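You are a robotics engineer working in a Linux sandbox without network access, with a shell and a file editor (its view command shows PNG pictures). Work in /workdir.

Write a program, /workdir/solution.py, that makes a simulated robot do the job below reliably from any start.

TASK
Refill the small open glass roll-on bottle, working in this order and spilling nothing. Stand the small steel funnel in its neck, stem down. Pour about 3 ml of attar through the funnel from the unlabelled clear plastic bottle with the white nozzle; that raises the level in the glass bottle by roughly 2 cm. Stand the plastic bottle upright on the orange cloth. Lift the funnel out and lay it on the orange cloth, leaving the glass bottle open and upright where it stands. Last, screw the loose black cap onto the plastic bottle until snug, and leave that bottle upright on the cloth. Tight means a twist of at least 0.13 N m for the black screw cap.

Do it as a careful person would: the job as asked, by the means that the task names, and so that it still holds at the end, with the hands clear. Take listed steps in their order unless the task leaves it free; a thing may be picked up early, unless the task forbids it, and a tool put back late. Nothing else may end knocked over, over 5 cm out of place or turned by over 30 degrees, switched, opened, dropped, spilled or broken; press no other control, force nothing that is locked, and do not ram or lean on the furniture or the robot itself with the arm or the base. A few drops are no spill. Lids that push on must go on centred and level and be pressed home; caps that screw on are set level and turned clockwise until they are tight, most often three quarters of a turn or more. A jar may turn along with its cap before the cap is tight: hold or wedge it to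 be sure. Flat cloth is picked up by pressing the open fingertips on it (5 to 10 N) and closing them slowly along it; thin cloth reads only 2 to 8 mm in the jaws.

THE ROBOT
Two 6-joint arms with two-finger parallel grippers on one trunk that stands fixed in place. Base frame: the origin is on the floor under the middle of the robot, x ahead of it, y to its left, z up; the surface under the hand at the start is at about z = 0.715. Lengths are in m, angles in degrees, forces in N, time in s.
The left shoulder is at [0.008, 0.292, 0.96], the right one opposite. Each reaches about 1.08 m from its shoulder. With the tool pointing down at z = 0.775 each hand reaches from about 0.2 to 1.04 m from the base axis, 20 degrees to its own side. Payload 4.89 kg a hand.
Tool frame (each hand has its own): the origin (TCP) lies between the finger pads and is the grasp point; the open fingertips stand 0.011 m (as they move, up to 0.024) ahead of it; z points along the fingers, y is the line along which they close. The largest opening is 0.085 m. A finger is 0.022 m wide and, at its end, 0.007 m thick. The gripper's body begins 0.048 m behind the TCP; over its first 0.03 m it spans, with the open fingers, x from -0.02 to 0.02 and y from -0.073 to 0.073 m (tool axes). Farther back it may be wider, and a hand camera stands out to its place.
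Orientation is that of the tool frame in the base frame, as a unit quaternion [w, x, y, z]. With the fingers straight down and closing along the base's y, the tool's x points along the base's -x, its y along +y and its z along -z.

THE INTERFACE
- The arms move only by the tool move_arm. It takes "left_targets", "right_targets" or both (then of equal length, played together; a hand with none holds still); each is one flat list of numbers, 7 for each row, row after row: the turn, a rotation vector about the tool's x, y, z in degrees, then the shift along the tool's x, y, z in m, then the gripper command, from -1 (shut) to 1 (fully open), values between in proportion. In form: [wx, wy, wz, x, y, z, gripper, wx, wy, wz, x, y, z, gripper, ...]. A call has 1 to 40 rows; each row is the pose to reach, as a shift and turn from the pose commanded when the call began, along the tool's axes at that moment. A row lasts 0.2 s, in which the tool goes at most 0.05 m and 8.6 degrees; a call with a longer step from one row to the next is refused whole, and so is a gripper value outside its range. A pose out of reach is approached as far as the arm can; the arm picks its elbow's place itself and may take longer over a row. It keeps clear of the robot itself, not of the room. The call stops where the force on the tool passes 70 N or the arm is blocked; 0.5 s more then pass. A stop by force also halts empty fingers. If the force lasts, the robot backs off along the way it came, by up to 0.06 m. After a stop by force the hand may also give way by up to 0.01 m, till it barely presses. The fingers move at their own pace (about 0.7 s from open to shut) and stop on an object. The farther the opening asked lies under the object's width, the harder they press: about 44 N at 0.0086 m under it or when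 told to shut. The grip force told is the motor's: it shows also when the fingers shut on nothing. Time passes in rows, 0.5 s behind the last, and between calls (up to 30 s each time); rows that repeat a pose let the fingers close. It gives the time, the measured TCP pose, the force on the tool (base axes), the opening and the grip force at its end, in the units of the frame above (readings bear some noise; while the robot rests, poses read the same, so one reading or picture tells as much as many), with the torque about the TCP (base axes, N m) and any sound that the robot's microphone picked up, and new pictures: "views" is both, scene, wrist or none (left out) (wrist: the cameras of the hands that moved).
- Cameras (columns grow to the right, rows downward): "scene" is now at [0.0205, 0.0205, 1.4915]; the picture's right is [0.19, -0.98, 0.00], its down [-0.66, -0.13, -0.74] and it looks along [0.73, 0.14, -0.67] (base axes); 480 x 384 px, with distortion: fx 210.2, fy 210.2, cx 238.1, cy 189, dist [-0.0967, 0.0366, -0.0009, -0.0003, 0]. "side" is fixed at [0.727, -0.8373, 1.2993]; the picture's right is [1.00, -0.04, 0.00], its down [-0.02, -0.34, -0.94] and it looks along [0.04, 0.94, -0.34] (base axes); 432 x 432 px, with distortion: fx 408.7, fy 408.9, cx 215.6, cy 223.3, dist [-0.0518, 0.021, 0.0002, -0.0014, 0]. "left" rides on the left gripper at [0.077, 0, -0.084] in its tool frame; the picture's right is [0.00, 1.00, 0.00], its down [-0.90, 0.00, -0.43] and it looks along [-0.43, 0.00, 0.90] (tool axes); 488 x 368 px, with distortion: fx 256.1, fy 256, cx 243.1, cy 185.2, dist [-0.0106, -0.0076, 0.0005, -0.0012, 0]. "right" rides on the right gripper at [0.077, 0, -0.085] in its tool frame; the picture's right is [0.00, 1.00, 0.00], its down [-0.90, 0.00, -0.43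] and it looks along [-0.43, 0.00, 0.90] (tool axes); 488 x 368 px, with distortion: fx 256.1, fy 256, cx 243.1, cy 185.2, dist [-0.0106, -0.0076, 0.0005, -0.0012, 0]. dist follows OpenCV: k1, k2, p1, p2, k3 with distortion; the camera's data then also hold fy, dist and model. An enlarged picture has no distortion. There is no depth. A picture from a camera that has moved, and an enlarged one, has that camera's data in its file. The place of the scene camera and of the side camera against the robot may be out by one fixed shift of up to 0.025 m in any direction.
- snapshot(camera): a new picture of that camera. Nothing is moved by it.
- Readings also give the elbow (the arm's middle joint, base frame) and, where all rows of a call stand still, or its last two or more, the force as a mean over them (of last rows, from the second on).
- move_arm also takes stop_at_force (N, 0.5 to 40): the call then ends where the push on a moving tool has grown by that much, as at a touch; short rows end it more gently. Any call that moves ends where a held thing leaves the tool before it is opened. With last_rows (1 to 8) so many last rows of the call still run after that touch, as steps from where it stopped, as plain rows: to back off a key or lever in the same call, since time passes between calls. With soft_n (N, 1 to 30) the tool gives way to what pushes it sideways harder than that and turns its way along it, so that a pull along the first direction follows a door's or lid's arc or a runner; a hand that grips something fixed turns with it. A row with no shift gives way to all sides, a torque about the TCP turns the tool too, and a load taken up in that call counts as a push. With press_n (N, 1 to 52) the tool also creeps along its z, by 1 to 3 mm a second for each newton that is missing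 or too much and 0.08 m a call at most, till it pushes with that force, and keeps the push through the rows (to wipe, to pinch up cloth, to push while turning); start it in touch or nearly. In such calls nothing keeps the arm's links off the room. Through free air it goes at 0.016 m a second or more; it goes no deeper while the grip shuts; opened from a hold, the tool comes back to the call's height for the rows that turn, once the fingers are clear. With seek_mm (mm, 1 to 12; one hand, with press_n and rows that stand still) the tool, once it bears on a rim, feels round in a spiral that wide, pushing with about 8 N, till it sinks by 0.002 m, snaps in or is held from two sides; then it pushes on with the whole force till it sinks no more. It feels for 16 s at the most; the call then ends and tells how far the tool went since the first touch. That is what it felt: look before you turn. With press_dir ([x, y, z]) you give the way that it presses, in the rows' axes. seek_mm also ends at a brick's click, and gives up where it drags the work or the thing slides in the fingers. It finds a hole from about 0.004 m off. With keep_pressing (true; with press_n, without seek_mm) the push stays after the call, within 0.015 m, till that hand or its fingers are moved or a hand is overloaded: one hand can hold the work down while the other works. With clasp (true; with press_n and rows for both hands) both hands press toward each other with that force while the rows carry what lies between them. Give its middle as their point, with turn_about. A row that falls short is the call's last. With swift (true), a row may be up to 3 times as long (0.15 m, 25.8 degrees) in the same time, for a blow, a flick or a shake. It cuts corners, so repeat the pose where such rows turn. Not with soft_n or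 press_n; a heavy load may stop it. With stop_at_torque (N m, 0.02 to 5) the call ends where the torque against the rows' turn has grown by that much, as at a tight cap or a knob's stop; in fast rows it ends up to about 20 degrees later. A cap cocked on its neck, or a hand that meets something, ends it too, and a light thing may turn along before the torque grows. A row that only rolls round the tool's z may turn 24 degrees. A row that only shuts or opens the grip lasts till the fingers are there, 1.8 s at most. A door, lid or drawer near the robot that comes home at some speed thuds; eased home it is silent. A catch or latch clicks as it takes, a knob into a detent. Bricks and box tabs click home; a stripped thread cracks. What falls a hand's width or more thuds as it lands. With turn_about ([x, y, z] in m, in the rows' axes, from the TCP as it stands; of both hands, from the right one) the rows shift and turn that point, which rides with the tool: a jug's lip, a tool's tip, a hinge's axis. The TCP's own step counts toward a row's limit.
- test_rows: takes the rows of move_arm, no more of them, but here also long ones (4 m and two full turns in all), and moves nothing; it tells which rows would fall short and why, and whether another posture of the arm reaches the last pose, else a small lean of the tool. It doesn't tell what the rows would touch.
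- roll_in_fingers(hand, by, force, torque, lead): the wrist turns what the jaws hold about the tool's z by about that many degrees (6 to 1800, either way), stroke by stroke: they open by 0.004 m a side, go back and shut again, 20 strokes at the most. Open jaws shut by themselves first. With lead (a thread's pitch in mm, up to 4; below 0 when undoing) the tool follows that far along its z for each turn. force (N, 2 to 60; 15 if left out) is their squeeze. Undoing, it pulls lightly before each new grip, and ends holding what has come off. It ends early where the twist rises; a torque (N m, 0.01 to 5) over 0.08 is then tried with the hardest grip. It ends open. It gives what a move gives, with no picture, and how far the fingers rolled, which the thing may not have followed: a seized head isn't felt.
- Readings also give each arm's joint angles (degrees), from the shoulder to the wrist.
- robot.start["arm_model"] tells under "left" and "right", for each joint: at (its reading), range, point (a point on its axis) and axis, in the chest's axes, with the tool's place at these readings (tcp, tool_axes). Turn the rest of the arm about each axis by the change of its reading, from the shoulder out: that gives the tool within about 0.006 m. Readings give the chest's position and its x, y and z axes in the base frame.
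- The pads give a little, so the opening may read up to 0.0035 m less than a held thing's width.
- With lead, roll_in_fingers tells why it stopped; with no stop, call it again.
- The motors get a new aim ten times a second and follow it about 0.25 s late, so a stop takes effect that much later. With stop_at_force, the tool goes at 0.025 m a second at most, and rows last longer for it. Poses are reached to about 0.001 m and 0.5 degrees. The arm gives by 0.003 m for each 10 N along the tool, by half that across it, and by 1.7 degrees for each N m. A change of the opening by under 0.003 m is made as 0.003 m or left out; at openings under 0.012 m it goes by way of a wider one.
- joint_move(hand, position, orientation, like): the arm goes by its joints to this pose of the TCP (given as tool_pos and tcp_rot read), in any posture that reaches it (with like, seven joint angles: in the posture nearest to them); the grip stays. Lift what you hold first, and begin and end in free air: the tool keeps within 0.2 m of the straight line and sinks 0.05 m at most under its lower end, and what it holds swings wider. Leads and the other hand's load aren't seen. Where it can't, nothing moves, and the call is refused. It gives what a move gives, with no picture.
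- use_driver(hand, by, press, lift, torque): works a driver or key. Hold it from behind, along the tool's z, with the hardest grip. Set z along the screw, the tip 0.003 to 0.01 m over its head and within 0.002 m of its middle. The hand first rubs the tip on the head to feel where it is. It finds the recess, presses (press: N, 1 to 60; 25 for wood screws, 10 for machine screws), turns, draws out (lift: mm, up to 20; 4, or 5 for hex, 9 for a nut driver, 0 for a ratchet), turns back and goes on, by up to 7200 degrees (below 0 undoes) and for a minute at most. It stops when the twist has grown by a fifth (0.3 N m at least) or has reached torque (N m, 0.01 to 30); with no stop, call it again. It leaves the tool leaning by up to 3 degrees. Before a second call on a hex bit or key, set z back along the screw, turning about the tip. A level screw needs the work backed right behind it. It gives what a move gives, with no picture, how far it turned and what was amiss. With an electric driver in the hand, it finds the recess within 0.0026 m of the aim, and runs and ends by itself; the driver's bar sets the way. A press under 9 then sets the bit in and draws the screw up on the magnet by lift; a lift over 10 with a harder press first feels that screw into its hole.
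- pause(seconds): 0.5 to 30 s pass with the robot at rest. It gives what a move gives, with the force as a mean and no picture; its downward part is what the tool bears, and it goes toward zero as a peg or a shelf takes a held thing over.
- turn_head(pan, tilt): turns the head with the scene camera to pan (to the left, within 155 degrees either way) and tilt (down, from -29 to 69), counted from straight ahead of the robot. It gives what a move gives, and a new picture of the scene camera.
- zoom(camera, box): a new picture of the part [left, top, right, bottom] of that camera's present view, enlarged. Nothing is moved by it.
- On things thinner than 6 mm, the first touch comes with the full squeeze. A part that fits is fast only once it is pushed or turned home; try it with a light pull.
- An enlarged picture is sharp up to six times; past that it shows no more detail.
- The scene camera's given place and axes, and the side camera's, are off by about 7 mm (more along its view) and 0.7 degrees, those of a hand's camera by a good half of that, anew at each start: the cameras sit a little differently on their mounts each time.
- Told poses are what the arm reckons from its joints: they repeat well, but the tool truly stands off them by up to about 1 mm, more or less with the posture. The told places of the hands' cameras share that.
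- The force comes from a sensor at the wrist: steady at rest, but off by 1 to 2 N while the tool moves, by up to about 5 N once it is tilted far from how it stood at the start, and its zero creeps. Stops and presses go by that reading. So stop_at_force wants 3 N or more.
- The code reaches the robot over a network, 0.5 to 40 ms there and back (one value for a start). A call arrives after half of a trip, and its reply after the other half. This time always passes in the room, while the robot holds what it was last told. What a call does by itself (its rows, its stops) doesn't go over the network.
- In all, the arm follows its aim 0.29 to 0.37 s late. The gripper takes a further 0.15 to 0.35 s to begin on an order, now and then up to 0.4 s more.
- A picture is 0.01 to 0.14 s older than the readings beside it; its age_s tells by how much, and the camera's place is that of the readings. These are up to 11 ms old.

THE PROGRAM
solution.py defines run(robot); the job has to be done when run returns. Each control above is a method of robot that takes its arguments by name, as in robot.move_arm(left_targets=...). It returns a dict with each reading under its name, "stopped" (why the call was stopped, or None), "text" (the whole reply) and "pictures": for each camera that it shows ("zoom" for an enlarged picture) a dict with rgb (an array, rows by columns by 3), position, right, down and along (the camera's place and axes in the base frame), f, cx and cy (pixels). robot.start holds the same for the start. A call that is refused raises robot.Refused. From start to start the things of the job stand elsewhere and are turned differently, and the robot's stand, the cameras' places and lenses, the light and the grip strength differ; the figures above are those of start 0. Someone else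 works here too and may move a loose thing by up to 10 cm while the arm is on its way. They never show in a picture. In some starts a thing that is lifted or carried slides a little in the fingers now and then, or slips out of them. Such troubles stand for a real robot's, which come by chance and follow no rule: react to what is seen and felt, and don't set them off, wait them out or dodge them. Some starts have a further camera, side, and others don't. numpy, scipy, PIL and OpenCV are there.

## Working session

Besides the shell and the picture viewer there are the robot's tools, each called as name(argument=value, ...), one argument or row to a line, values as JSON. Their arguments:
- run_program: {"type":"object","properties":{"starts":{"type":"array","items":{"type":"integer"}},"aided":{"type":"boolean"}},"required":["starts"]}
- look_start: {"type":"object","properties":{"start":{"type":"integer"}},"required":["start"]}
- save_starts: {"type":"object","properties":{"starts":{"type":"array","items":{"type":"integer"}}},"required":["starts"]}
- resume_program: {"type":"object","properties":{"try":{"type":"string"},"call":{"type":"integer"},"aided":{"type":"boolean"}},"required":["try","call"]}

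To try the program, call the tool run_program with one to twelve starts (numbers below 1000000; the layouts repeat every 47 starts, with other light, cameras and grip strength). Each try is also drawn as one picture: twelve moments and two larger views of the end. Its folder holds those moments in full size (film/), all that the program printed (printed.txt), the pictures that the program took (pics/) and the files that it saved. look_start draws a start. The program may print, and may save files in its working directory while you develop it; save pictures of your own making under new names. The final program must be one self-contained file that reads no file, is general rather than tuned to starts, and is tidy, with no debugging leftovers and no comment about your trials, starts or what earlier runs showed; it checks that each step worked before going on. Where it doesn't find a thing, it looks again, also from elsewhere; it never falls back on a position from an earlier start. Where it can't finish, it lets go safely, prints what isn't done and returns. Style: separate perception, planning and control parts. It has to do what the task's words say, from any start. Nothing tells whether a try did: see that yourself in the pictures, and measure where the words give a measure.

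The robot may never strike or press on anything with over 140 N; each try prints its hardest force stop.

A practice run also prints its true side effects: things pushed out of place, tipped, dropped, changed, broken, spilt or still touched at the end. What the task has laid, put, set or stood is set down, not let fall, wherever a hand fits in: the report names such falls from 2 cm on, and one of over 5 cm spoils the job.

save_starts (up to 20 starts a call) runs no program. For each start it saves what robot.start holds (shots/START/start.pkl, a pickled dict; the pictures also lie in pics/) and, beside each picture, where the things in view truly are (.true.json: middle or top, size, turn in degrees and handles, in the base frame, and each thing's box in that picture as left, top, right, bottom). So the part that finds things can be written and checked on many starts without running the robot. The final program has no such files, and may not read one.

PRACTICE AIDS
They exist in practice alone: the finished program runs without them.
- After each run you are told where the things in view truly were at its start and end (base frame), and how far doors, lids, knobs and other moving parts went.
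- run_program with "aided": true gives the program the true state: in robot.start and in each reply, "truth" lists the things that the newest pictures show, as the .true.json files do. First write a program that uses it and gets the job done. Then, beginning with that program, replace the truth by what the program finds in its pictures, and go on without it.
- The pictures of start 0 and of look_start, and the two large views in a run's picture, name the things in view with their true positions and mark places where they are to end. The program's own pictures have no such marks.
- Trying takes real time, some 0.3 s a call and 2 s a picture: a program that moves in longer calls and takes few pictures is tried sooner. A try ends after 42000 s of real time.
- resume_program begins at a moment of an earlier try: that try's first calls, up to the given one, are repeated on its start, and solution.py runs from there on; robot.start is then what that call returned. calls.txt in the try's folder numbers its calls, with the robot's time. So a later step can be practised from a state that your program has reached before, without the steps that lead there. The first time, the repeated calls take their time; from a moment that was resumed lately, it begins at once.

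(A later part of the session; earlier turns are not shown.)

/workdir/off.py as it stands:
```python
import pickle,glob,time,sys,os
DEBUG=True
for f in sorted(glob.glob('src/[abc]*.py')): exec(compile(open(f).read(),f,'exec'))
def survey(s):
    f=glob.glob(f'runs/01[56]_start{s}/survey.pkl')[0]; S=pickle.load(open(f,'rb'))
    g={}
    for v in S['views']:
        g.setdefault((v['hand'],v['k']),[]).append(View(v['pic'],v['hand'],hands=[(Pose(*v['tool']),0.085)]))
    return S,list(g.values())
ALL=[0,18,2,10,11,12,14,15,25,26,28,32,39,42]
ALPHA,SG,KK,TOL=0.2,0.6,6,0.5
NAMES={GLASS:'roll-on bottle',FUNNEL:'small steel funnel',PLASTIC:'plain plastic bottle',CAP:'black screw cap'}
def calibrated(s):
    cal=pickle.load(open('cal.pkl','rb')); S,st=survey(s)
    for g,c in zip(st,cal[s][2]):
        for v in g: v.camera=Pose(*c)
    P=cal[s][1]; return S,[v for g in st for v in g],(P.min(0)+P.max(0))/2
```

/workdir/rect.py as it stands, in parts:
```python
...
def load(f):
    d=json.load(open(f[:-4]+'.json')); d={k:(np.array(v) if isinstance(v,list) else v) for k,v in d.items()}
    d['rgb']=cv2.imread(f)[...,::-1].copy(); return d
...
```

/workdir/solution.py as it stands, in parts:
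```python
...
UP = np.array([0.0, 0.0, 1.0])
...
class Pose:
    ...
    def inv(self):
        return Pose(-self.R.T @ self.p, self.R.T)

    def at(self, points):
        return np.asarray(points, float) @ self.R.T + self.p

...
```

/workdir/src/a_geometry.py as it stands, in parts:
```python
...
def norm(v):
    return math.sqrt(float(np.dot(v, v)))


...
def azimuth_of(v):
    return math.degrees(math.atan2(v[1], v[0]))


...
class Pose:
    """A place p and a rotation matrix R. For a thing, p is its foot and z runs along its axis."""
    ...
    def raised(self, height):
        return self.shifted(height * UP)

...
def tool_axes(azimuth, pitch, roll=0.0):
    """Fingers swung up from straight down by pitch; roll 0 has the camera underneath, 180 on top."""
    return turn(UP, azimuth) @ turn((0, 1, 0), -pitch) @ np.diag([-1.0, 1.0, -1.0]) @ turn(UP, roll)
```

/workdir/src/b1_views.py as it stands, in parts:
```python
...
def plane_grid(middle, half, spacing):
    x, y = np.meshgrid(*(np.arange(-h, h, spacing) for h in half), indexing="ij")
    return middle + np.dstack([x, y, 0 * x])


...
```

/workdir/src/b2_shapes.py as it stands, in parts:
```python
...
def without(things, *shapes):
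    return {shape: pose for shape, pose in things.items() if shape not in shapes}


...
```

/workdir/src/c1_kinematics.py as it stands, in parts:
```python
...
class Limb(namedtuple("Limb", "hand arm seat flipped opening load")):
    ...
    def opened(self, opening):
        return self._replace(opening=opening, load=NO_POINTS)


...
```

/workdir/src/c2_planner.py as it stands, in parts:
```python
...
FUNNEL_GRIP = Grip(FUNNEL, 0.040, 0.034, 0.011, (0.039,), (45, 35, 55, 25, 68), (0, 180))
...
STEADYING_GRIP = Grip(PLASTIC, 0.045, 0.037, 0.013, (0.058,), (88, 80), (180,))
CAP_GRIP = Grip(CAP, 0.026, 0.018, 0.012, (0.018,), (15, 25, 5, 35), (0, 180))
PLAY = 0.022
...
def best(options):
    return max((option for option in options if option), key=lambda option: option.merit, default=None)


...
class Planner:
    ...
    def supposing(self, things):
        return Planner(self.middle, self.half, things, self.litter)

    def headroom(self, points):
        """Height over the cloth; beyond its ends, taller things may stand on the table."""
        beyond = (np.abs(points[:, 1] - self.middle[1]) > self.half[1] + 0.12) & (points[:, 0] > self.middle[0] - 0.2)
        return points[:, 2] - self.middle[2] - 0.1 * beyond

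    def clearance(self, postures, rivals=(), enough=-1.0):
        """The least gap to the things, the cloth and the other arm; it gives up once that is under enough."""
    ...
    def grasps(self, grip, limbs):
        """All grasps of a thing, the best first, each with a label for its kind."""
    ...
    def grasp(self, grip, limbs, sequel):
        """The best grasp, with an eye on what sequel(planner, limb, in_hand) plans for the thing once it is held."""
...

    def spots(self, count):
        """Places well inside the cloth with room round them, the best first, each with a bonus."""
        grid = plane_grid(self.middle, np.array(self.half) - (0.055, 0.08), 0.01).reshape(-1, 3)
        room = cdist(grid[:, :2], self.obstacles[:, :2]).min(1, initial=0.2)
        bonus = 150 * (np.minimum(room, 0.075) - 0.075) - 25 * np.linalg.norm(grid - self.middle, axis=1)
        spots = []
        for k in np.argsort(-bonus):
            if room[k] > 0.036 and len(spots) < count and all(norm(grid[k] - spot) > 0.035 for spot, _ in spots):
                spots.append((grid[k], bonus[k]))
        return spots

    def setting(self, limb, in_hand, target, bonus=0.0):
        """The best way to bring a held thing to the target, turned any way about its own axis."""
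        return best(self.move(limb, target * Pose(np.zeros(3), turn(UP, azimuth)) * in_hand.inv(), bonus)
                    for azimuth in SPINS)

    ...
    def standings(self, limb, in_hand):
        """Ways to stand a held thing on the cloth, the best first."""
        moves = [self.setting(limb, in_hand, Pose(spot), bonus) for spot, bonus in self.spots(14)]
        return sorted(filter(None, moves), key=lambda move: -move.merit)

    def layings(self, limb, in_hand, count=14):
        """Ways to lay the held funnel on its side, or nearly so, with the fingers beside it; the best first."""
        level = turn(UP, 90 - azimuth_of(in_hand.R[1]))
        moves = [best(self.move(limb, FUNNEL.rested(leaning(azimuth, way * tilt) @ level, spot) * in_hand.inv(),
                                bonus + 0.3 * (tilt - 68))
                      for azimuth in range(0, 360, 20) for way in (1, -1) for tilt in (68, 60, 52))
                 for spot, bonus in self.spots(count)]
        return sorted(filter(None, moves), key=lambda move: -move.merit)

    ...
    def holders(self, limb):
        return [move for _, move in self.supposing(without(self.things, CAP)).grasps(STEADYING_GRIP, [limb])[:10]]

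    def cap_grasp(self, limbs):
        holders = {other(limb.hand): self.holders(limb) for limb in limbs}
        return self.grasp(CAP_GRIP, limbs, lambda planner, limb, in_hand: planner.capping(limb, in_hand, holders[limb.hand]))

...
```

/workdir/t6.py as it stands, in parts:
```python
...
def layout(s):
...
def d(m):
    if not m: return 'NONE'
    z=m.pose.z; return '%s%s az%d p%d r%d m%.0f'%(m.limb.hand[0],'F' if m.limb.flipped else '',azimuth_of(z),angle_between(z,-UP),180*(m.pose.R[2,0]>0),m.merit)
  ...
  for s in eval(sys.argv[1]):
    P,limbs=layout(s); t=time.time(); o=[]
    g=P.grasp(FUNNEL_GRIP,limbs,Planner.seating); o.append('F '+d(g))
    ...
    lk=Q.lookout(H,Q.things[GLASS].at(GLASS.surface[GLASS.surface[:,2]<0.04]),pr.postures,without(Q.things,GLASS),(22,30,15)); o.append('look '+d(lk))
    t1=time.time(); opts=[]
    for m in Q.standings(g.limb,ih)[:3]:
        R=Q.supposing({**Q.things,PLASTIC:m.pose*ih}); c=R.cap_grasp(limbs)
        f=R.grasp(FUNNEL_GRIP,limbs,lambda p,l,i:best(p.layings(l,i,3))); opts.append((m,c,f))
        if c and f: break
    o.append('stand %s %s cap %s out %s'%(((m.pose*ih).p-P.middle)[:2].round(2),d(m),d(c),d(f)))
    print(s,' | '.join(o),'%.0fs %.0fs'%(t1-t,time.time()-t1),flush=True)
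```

```bash
cd /workdir && python - <<'E'
s=open('src/c2_planner.py').read()
s=s.replace('(15, 25, 5, 35), (0, 180))','(15, 25, 5, 35, 45), (0, 180))')
s=s.replace('''    def spots(self, count):
        """Places well inside the cloth with room round them, the best first, each with a bonus."""
        grid = plane_grid(self.middle, np.array(self.half) - (0.055, 0.08), 0.01).reshape(-1, 3)
        room = cdist(grid[:, :2], self.obstacles[:, :2]).min(1, initial=0.2)
        bonus = 150 * (np.minimum(room, 0.075) - 0.075) - 25 * np.linalg.norm(grid - self.middle, axis=1)
''','''    def spots(self, count, toward):
        """Places well inside the cloth with room round them, the best first, each with a bonus."""
        grid = plane_grid(self.middle, np.array(self.half) - (0.058, 0.08), 0.01).reshape(-1, 3)
        room = cdist(grid[:, :2], self.obstacles[:, :2]).min(1, initial=0.2)
        bonus = 150 * (np.minimum(room, 0.07) - 0.07) - 40 * np.linalg.norm(grid - toward, axis=1)
''')
s=s.replace('''        moves = [self.setting(limb, in_hand, Pose(spot), bonus) for spot, bonus in self.spots(14)]
        return sorted(filter(None, moves), key=lambda move: -move.merit)
''','''        moves = [self.setting(limb, in_hand, Pose(spot), bonus) for spot, bonus in self.spots(16, self.middle - (0.2, 0, 0))]
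        return sorted(filter(None, moves), key=lambda move: -move.merit)

    def bottle_place(self, limb, in_hand, limbs):
        """Where to stand the bottle so that the funnel can still be lifted out and the cap be screwed on."""
        options = []
        for move in self.standings(limb, in_hand)[:10]:
            after = self.supposing({**self.things, PLASTIC: move.pose * in_hand})
            sequels = [after.supposing(without(after.things, FUNNEL)).cap_grasp(limbs),
                       best(grasp for _, grasp in after.grasps(FUNNEL_GRIP, limbs))]
            options.append(move._replace(merit=move.merit + sum(plan.merit if plan else -50 for plan in sequels)))
            if options[-1].merit > 42 - 2 * len(options):
                break
        return best(options)

    def funnel_place(self, limb, in_hand, limbs):
        """Where to lay the funnel so that it is not in the way when the cap is screwed on."""
        options, unhindered = [], self.cap_grasp(limbs)
        for move in self.layings(limb, in_hand, 12)[:6]:
            capping = self.supposing({**self.things, FUNNEL: move.pose * in_hand}).cap_grasp(limbs)
            loss = unhindered.merit - capping.merit if capping else 50 * bool(unhindered)
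            options.append(move._replace(merit=move.merit - loss))
            if loss < 1:
                break
        return best(options)
''').replace('def layings(self, limb, in_hand, count=14)','def layings(self, limb, in_hand, count)').replace('in self.spots(count)]','in self.spots(count, self.middle)]')
open('src/c2_planner.py','w').write(s)
s=open('t6.py').read()
a=s.index("    t1=time.time(); opts")
s=s[:a]+'''    t1=time.time()
    m=Q.bottle_place(g.limb,ih,limbs); R=Q.supposing({**Q.things,PLASTIC:m.pose*ih})
    o.append('stand %s %s'%(((m.pose*ih).p-P.middle)[:2].round(2),d(m)))
    f=R.grasp(FUNNEL_GRIP,limbs,lambda p,l,i:best(p.layings(l,i,4))); o.append('out '+d(f)); ih=f.pose.inv()*R.things[FUNNEL]
    limbs=[f.limb if l.hand==f.limb.hand else l for l in limbs]
    R=R.supposing(without(R.things,FUNNEL)); m=R.funnel_place(f.limb,ih,limbs); o.append('lay t%d %s'%((m.pose*ih).tilt,d(m)))
    R=R.supposing({**R.things,FUNNEL:m.pose*ih}); c=R.cap_grasp(limbs); o.append('cap '+d(c))
    if c:
        k=R.supposing(without(R.things,CAP)).capping(c.limb,c.pose.inv()*R.things[CAP],R.holders([l for l in limbs if l.hand!=c.limb.hand][0])); o.append('hold az%d swing %d'%(azimuth_of(k.holder.pose.z),15*len(k.swing)-15))
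    print(s,'|'.join(o[:3]+o[4:]).replace(' r180','^').replace(' r0',''),'%.0fs'%(time.time()-t),flush=True)
'''
open('t6.py','w').write(s)
E
(python t6.py "range(0,47,2)" > /tmp/a.txt 2>&1 &  python t6.py "range(1,47,2)" > /tmp/b.txt 2>&1; wait); cat /tmp/a.txt /tmp/b.txt | sort -n
```

```text
       ^^^^^^
    ih=g.pose.inv()*P.things[PLASTIC]; Q=P.supposing(without(P.things,PLASTIC)); pr=Q.pours(g.limb,ih)[0]; o.append('pour az%d w%d'%(pr.azimuth,pr.way))
  File "/workdir/t6.py", line 25, in <module>
0 F r az14 p25 m29|P lF az-14 p88^ m9|pour az-20 w1|stand [-0.07  0.1 ] lF az-14 p88^ m37|out r az14 p45 m25|lay t68 r az0 p23^ m9|cap r az59 p45 m13|hold az-45 swing 45 13s
AttributeError: 'NoneType' object has no attribute 'pose'
Traceback (most recent call last):
1 F r az-14 p45 m31|P lF az-14 p72^ m13|pour az-40 w1|stand [-0.07 -0.02] lF az-14 p72^ m39|out r az14 p45 m26|lay t68 r az40 p23^ m10|cap l az-75 p14 m17|hold az0 swing 60 12s
2 F r az14 p45 m31|P lF az-45 p80^ m8|pour az-20 w1|stand [-0.07 -0.08] lF az-30 p80^ m38|out r az14 p45 m26|lay t68 r az20 p23^ m10|cap r az-14 p14 m12|hold az-30 swing 90 10s
3 F r az14 p45 m32|P lF az-14 p80^ m14|pour az-30 w1|stand [-0.07 -0.03] lF az-29 p80^ m45|out r az44 p45 m25|lay t68 r az0 p23^ m10|cap r az29 p14 m21|hold az-45 swing 90 9s
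4 F l az-14 p45 m32|P lF az-14 p80^ m18|pour az-40 w1|stand [-0.07  0.1 ] lF az-14 p80^ m38|out r az14 p45 m28|lay t68 r az80 p23^ m12|cap l az-30 p5 m15|hold az30 swing 90 21s
5 F l az-14 p25 m29|P lF az0 p80^ m18|pour az-20 w1|stand [-0.07  0.1 ] lF az-14 p80^ m43|out r az14 p45 m27|lay t68 r az60 p23^ m11|cap l az-30 p5 m19|hold az30 swing 90 9s
6 F r az29 p45 m32|P lF az-14 p80^ m17|pour az-20 w1|stand [-0.07 -0.12] lF az0 p80^ m45|out r az29 p35 m25|lay t68 r az39 p33^ m10|cap r az59 p25 m22|hold az-15 swing 45 9s
7 F r az14 p45 m32|P lF az-14 p80^ m18|pour az-20 w1|stand [-0.07 -0.07] lF az0 p80^ m42|out r az14 p45 m27|lay t68 r az80 p23^ m11|cap l az14 p5 m17|hold az15 swing 90 12s
8 F r az0 p45 m32|P lF az-45 p80^ m5|pour az-20 w1|stand [-0.07 -0.08] lF az-30 p80^ m28|out r az14 p35 m19|lay t68 r az20 p33^ m4|cap r az-14 p25 m2|hold az-30 swing 30 9s
9 F r az14 p45 m32|P lF az-30 p80^ m13|pour az-20 w1|stand [-0.07  0.1 ] lF az-15 p80^ m43|out r az14 p45 m27|lay t68 r az-19 p23^ m11|cap l az-30 p5 m19|hold az29 swing 90 8s
10 F r az14 p45 m32|P lF az-14 p80^ m17|pour az-20 w1|stand [-0.07 -0.08] lF az-14 p80^ m38|out l az-14 p45 m24|lay t68 l az0 p23^ m11|cap l az-14 p14 m15|hold az45 swing 90 18s
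12 F l az-30 p45 m32|P lF az-30 p80^ m17|pour az-20 w1|stand [-0.07 -0.08] lF az-15 p80^ m40|out l az-14 p35 m21|lay t68 l az-40 p33^ m9|cap l az-14 p25 m19|hold az59 swing 60 8s
14 F r az14 p45 m32|P lF az-14 p80^ m18|pour az-40 w1|stand [-0.07 -0.11] lF az0 p80^ m52|out r az0 p45 m27|lay t68 r az40 p23^ m11|cap r az29 p14 m28|hold az-15 swing 90 12s
16 F r az14 p45 m32|P lF az-14 p80^ m18|pour az-20 w1|stand [-0.07 -0.11] lF az-14 p80^ m32|out l az-14 p35 m20|lay t68 l az-60 p33^ m9|cap l az-75 p35 m13|hold az45 swing 30 9s
18 F r az85 p23^ m31|P rF az29 p80^ m14|pour az20 w-1|stand [-0.07 -0.03] rF az14 p80^ m53|out l az-30 p45 m27|lay t68 l az-100 p23^ m9|cap l az-75 p14 m27|hold az45 swing 90 9s
20 F r az14 p55 m29|P lF az0 p80^ m18|pour az-20 w1|stand [-0.07 -0.12] lF az0 p80^ m40|out r az0 p35 m25|lay t68 r az40 p33^ m10|cap l az29 p14 m20|hold az45 swing 90 12s
22 F r az0 p45 m32|P lF az-30 p80^ m13|pour az-20 w1|stand [-0.07  0.1 ] lF az-15 p80^ m43|out r az14 p45 m26|lay t68 r az60 p23^ m10|cap l az-30 p5 m19|hold az29 swing 90 9s
24 F l az-30 p45 m32|P lF az-30 p80^ m17|pour az-20 w1|stand [-0.07 -0.1 ] lF az-15 p80^ m-25|out l az-14 p35 m20|lay t68 l az-60 p33^ m9|cap NONE 13s
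26 F NONE|P lF az-45 p80^ m16|pour az-40 w1|stand [-0.07  0.1 ] lF az-15 p80^ m38|out r az14 p45 m27|lay t68 r az60 p23^ m11|cap l az-30 p5 m14|hold az29 swing 90 16s
28 F r az0 p55 m27|P lF az0 p80^ m18|pour az-20 w1|stand [-0.07 -0.1 ] lF az0 p80^ m36|out l az-14 p35 m23|lay t68 l az-20 p33^ m11|cap l az-75 p25 m15|hold az45 swing 30 8s
30 F r az0 p45 m32|P lF az-14 p80^ m17|pour az-40 w1|stand [-0.07  0.1 ] lF az-14 p80^ m38|out r az14 p45 m28|lay t68 r az80 p23^ m12|cap l az-30 p5 m15|hold az30 swing 90 20s
32 F r az0 p45 m32|P lF az-30 p80^ m17|pour az-40 w1|stand [-0.07  0.1 ] lF az-15 p80^ m27|out r az14 p45 m28|lay t68 r az60 p23^ m12|cap r az59 p25 m3|hold az-44 swing 30 8s
34 F r az14 p45 m32|P lF az-14 p80^ m12|pour az-20 w1|stand [-0.07 -0.12] lF az-14 p80^ m39|out r az29 p45 m25|lay t68 r az-20 p23^ m8|cap r az14 p35 m18|hold az-14 swing 30 9s
36 F r az29 p45 m30|P lF az-45 p80^ m15|pour az-40 w1|stand [-0.07  0.1 ] lF az-15 p80^ m40|out r az14 p45 m28|lay t68 r az80 p23^ m12|cap r az75 p25 m16|hold az-45 swing 30 15s
38 F r az14 p45 m32|P lF az-14 p80^ m18|pour az-20 w1|stand [-0.07 -0.11] lF az-29 p80^ m46|out r az14 p35 m25|lay t68 r az40 p33^ m10|cap r az14 p14 m21|hold az-29 swing 90 7s
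40 F r az0 p45 m32|P lF az-14 p80^ m18|pour az-40 w1|stand [-0.07  0.1 ] lF az-14 p80^ m47|out r az14 p45 m28|lay t68 r az100 p23^ m12|cap r az75 p14 m24|hold az-30 swing 75 12s
42 F r az29 p35 m31|P lF az-14 p80^ m18|pour az-40 w1|stand [-0.07  0.1 ] lF az-14 p80^ m51|out r az14 p45 m27|lay t68 r az100 p23^ m12|cap r az75 p14 m27|hold az-30 swing 90 13s
44 F r az14 p45 m32|P lF az-45 p80^ m15|pour az-20 w1|stand [-0.07 -0.1 ] lF az-15 p80^ m41|out l az-14 p45 m24|lay t68 l az-40 p23^ m11|cap l az-45 p25 m19|hold az45 swing 90 10s
46 F l az-14 p45 m32|P lF az-30 p80^ m17|pour az-20 w1|stand [-0.07 -0.1 ] lF az-15 p80^ m47|out r az29 p45 m26|lay t68 r az39 p23^ m10|cap l az-59 p14 m22|hold az14 swing 90 14s
```

```bash
cd /workdir && python - <<'E'
import json,glob,numpy as np,collections
T=collections.defaultdict(list)
for s in range(47):
    th=[t for f in glob.glob(f'shots/{s}/pics/*.true.json') for t in json.load(open(f))['things']]
    C=[t for t in th if t['name']=='orange cloth'][0]['top']
    for t in th:
        if 'centre' in t:
            top=t['foot_top_z'][1] if 'foot_top_z' in t else t['centre'][2]; d=np.array(t['centre'])-C
            if top>0.805 and (abs(d[1])>0.25 or abs(d[0])>0.16): T[t['name']].append([*d[:2],top])
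for n,v in T.items(): print(n,np.min(v,0).round(3),np.max(v,0).round(3))
E
cat > t7.py <<'E'
exec(open('t6.py').read().split("if __name__")[0])
P,limbs=layout(26); Q=P.supposing(without(P.things,FUNNEL))
for l in limbs:
  for fl in (False,True):
    for roll in (0,180):
      for p in (25,35,45,55,68,80):
        o=[]
        for az in range(-90,91,10):
            R=tool_axes(az,p,roll); q=l.opened(0.062)._replace(flipped=fl).at(P.things[FUNNEL]*Pose(0.039*UP-0.011*R[:,2],R))
            if q: o.append('%d:%.0f'%(az,1000*Q.clearance([q])))
        if o: print(l.hand[0],fl,roll,p,*o)
E
python t7.py
```

```text
atomiser button [-0.085 -0.395  0.813] [-0.085 -0.395  0.813]
black screw cap [-0.105  0.375  0.821] [-0.105  0.375  0.821]
l False 0 35 -60:-12 -50:-16 -40:-11 -30:-5 -20:-1 -10:-2 0:-3 10:-1 20:-2
l False 0 45 -70:-8 -60:-12 -50:-19 -40:-20 -30:-29 -20:-15 -10:-13 0:-13 10:-14 20:-16 30:-20
l False 0 55 -70:-55 -60:-103 -50:-134 -40:-154 -30:-166 -20:-19 -10:-20 0:-20 10:-20 20:-20 30:-20
l False 0 68 -70:-258 -60:-308 -50:-333 -40:-346 -30:-353 -20:-59 -10:-59 0:-59 10:-59 20:-59
l False 0 80 -60:-512 -50:-520 -40:-524 -30:-526 -20:-361 -10:-227 0:-227 10:-226 20:-224
l False 180 35 -60:-12 -50:-16 -40:-11 -30:-5 -20:-1 0:-3 10:-2 20:-2
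l False 180 45 -70:-8 -60:-12 -50:-19 -40:-20 -30:-29 0:-13 10:-14 20:-16 30:-20
l False 180 55 -70:-55 -60:-103 -50:-134 -40:-154 -30:-166 10:-20 20:-20 30:-20
l False 180 68 -70:-258 -60:-308 -50:-333 -40:-346 -30:-353 10:-52 20:-45
l False 180 80 -60:-512 -50:-520
l True 180 80 -40:-18 -30:-18 -20:-18 -10:-18 0:-18
```

```bash
cd /workdir && python - <<'E'
s=open('src/c2_planner.py').read()
s=s.replace('''        """Height over the cloth; beyond its ends, taller things may stand on the table."""
        beyond = (np.abs(points[:, 1] - self.middle[1]) > self.half[1] + 0.12) & (points[:, 0] > self.middle[0] - 0.2)
''','''        """Height over the cloth, with a margin for taller things on the table far to either side."""
        beyond = (np.abs(points[:, 1] - self.middle[1]) > self.half[1] + 0.24) & (points[:, 0] > self.middle[0] - 0.1)
''')
open('src/c2_planner.py','w').write(s)
E
sed -i 's/^    P,limbs=layout(s); t=time.time(); o=\[\]/   try:\n    P,limbs=layout(s); t=time.time(); o=[]/' t6.py && echo "   except Exception as e: print(s,'FAIL',o,repr(e))" >> t6.py
(python t6.py "(8,24,26,32,11,13,15,17,19,21,23)" > /tmp/a.txt 2>&1 &  python t6.py "range(25,47,2)" > /tmp/b.txt 2>&1; wait); cat /tmp/a.txt /tmp/b.txt | sort -n | sed 's/|out.*|cap/|cap/'
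```

```text
8 F r az0 p45 m32|P lF az-45 p80^ m5|pour az-20 w1|stand [-0.07 -0.08] lF az-30 p80^ m28|cap r az-14 p25 m2|hold az-30 swing 30 12s
11 F r az14 p45 m32|P lF az-59 p80^ m5|pour az-20 w1|stand [-0.07 -0.04] lF az-15 p80^ m48|cap l az-59 p14 m21|hold az44 swing 90 9s
13 F r az0 p45 m32|P lF az-45 p80^ m17|pour az-40 w1|stand [-0.07 -0.11] lF az-15 p80^ m45|cap r az59 p14 m24|hold az-15 swing 90 10s
15 F l az-14 p45 m32|P lF az-30 p80^ m17|pour az-20 w1|stand [-0.07 -0.08] lF az-15 p80^ m40|cap l az14 p25 m19|hold az59 swing 60 10s
17 F r az14 p45 m32|P lF az-30 p80^ m17|pour az-40 w1|stand [-0.07  0.1 ] lF az-15 p80^ m42|cap r az75 p25^ m18|hold az-30 swing 30 11s
19 F r az14 p45 m32|P lF az-59 p80^ m8|pour az-20 w1|stand [-0.07 -0.09] lF az-29 p80^ m35|cap r az14 p14 m8|hold az-29 swing 90 22s
21 F l az-30 p45 m32|P lF az-30 p80^ m14|pour az-20 w1|stand [-0.07 -0.09] lF az0 p80^ m24|cap l az-59 p45 m7|hold az44 swing 45 15s
23 F r az29 p45 m31|P lF az-30 p80^ m17|pour az-40 w1|stand [-0.07  0.1 ] lF az-15 p80^ m42|cap r az90 p35 m18|hold az-44 swing 60 10s
24 F l az-30 p45 m32|P lF az-30 p80^ m17|pour az-20 w1|stand [-0.07 -0.1 ] lF az-15 p80^ m-25|cap NONE 14s
25 F r az44 p45 m31|P lF az-30 p88^ m7|pour az-20 w1|stand [-0.07  0.1 ] lF az-15 p88^ m31|cap r az75 p35 m7|hold az-45 swing 30 13s
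26 F NONE|P lF az-45 p80^ m16|pour az-40 w1|stand [-0.07  0.1 ] lF az-15 p80^ m38|cap l az-30 p5 m14|hold az29 swing 90 20s
27 F r az44 p45 m31|P lF az-30 p80^ m17|pour az-20 w1|stand [-0.07 -0.11] lF az0 p80^ m45|cap l az29 p14 m24|hold az44 swing 90 11s
29 F r az14 p45 m32|P lF az-30 p80^ m13|pour az-20 w1|stand [-0.07 -0.09] lF az0 p80^ m40|cap l az-90 p25 m19|hold az29 swing 90 22s
31 F r az14 p45 m32|P lF az-59 p80^ m14|pour az-20 w1|stand [-0.07 -0.04] lF az-15 p80^ m45|cap l az105 p5 m19|hold az14 swing 90 13s
32 F r az0 p45 m32|P lF az-30 p80^ m17|pour az-40 w1|stand [-0.07  0.1 ] lF az-15 p80^ m27|cap r az59 p25 m3|hold az-44 swing 30 10s
33 F r az14 p45 m32|P lF az-14 p80^ m17|pour az-40 w1|stand [-0.07  0.1 ] lF az-14 p80^ m38|cap l az-30 p5 m15|hold az30 swing 90 26s
35 F l az0 p45 m32|P lF az-14 p80^ m17|pour az-20 w1|stand [-0.07  0.1 ] lF az-14 p80^ m43|cap l az-30 p5 m19|hold az30 swing 90 11s
37 F r az29 p45 m31|P lF az-59 p80^ m15|pour az-40 w1|stand [-0.07  0.1 ] lF az-15 p80^ m51|cap r az75 p14 m27|hold az-30 swing 90 13s
39 F l az-30 p45 m32|P lF az-45 p80^ m17|pour az-20 w1|stand [-0.07 -0.04] lF az-30 p80^ m42|cap r az29 p14 m16|hold az-44 swing 90 8s
41 F r az14 p45 m32|P lF az-14 p80^ m18|pour az-20 w1|stand [-0.07 -0.09] lF az-29 p80^ m42|cap l az-14 p14 m17|hold az30 swing 60 10s
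43 FAIL ['F r az14 p45 r0 m32', 'P NONE'] AttributeError("'NoneType' object has no attribute 'pose'")
45 F r az14 p45 m32|P lF az-14 p80^ m13|pour az-20 w1|stand [-0.07 -0.03] lF az-14 p80^ m46|cap l az-75 p14 m21|hold az15 swing 75 11s
```

```bash
cd /workdir && cat > t7.py <<'E'
exec(open('t6.py').read().split("if __name__")[0])
def table(Q,limbs,thing,h,dep,op,cases):
  for l in limbs:
    for fl,roll,p in cases:
        o=[]
        for az in range(-120,121,10):
            R=tool_axes(az,p,roll); q=l.opened(op)._replace(flipped=fl).at(thing*Pose(h*UP-dep*R[:,2],R))
            if q: o.append('%d:%.0f'%(az,1000*Q.clearance([q])))
        if o: print(l.hand[0],fl,roll,p,*o)
P,limbs=layout(43); print(limbs[0].arm.tool,limbs[0].arm.link,limbs[0].arm.offset); P=P.supposing({**P.things,FUNNEL:P.things[GLASS].raised(FUNNEL_SEAT)})
table(P.supposing(without(P.things,PLASTIC)),limbs,P.things[PLASTIC],0.046,0.007,0.067,[(True,180,80),(True,180,72),(True,180,60),(False,180,45),(False,0,35),(False,0,20)])
P,limbs=layout(24); print()
table(P.supposing(without(P.things,CAP,PLASTIC,FUNNEL)),limbs,P.things[CAP],0.018,0.012,0.048,[(False,0,15),(False,0,25),(False,0,35),(False,0,45)])
E
python t7.py
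```

```text
0.2420022615582269 0.09993383403687854 0.13399048636580468
l True 180 80 -60:11 -50:2 -40:-5 -30:-15 -20:-19 -10:-18 0:-17 10:-16 20:-16 30:-18 40:-18
l True 180 72 -60:7 -50:-1 -40:-8 -30:-17 -20:-19 -10:-18 0:-17 10:-19 20:-18 30:-18
l True 180 60 -50:-6 -40:-16 -30:-20 -20:-20 -10:-20 0:-20 10:-18 20:-19
l False 180 45 -100:32 -90:22 -80:14 -70:5 -60:-1 -50:-7 -40:-10 -30:-12 -20:-7 10:-7 20:-12 30:-6 40:-5 50:-11 60:-12 70:-11
l False 0 35 -100:27 -90:18 -80:10 -70:4 -60:-1 -50:-7 -40:-5 -30:-3 -20:5 -10:3 0:-8 10:-14 20:-10 30:-2 40:8 50:1 60:-6 70:-5
l False 0 20 -100:19 -90:11 -80:7 -70:3 -60:-1 -50:-3 -40:3 -30:13 -20:23 -10:14 0:9 10:8 20:8 30:11 40:20 50:18 60:7 70:0
r False 180 45 40:-5 50:-11 60:-12

l False 0 15 -60:-9 -50:-9 -40:-6 -30:-4 -20:1 -10:6 0:7 10:8 20:8
l False 0 25 -80:-5 -70:-9 -60:-9 -50:-9 -40:-9 -30:-7 -20:-6 -10:-1 0:-1 10:-2 20:-2 30:-1 40:-4
l False 0 35 -90:0 -80:-3 -70:-8 -60:-9 -50:-9 -40:-9 -30:-9 -20:-7 -10:-7 0:-7 10:-7 20:-7 30:-7 40:-7
l False 0 45 -90:0 -80:1 -70:-4 -60:-8 -50:-9 -40:-9 -30:-9 -20:-7 -10:-10 0:-12 10:-12 20:-12 30:-11 40:-9
r False 0 25 10:-2 20:-2 30:-1 40:-4 50:-7
r False 0 35 -10:-7 0:-7 10:-7 20:-7 30:-7 40:-7 50:-8 60:-9 70:-9
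r False 0 45 -20:-7 -10:-10 0:-12 10:-12 20:-12 30:-11 40:-9 50:-9 60:-9 70:-9 80:-9
```

```bash
cd /workdir && ls && wc -l src/*.py
```

```text
cal.pkl
collect.py
e1.py
e2.py
e3.py
e4.py
e5.py
e6.py
e7.py
e8.py
e9.py
full.py
mont.py
off.py
parts
pics
rect.py
runs
sheet.py
shots
solution.py
src
start0
summ.py
t.py
t1.py
t2.py
t3.py
t4.py
t5.py
t6.py
t7.py
v
  145 src/a_geometry.py
  188 src/b1_views.py
  247 src/b2_shapes.py
  166 src/c1_kinematics.py
  269 src/c2_planner.py
 1015 total
```

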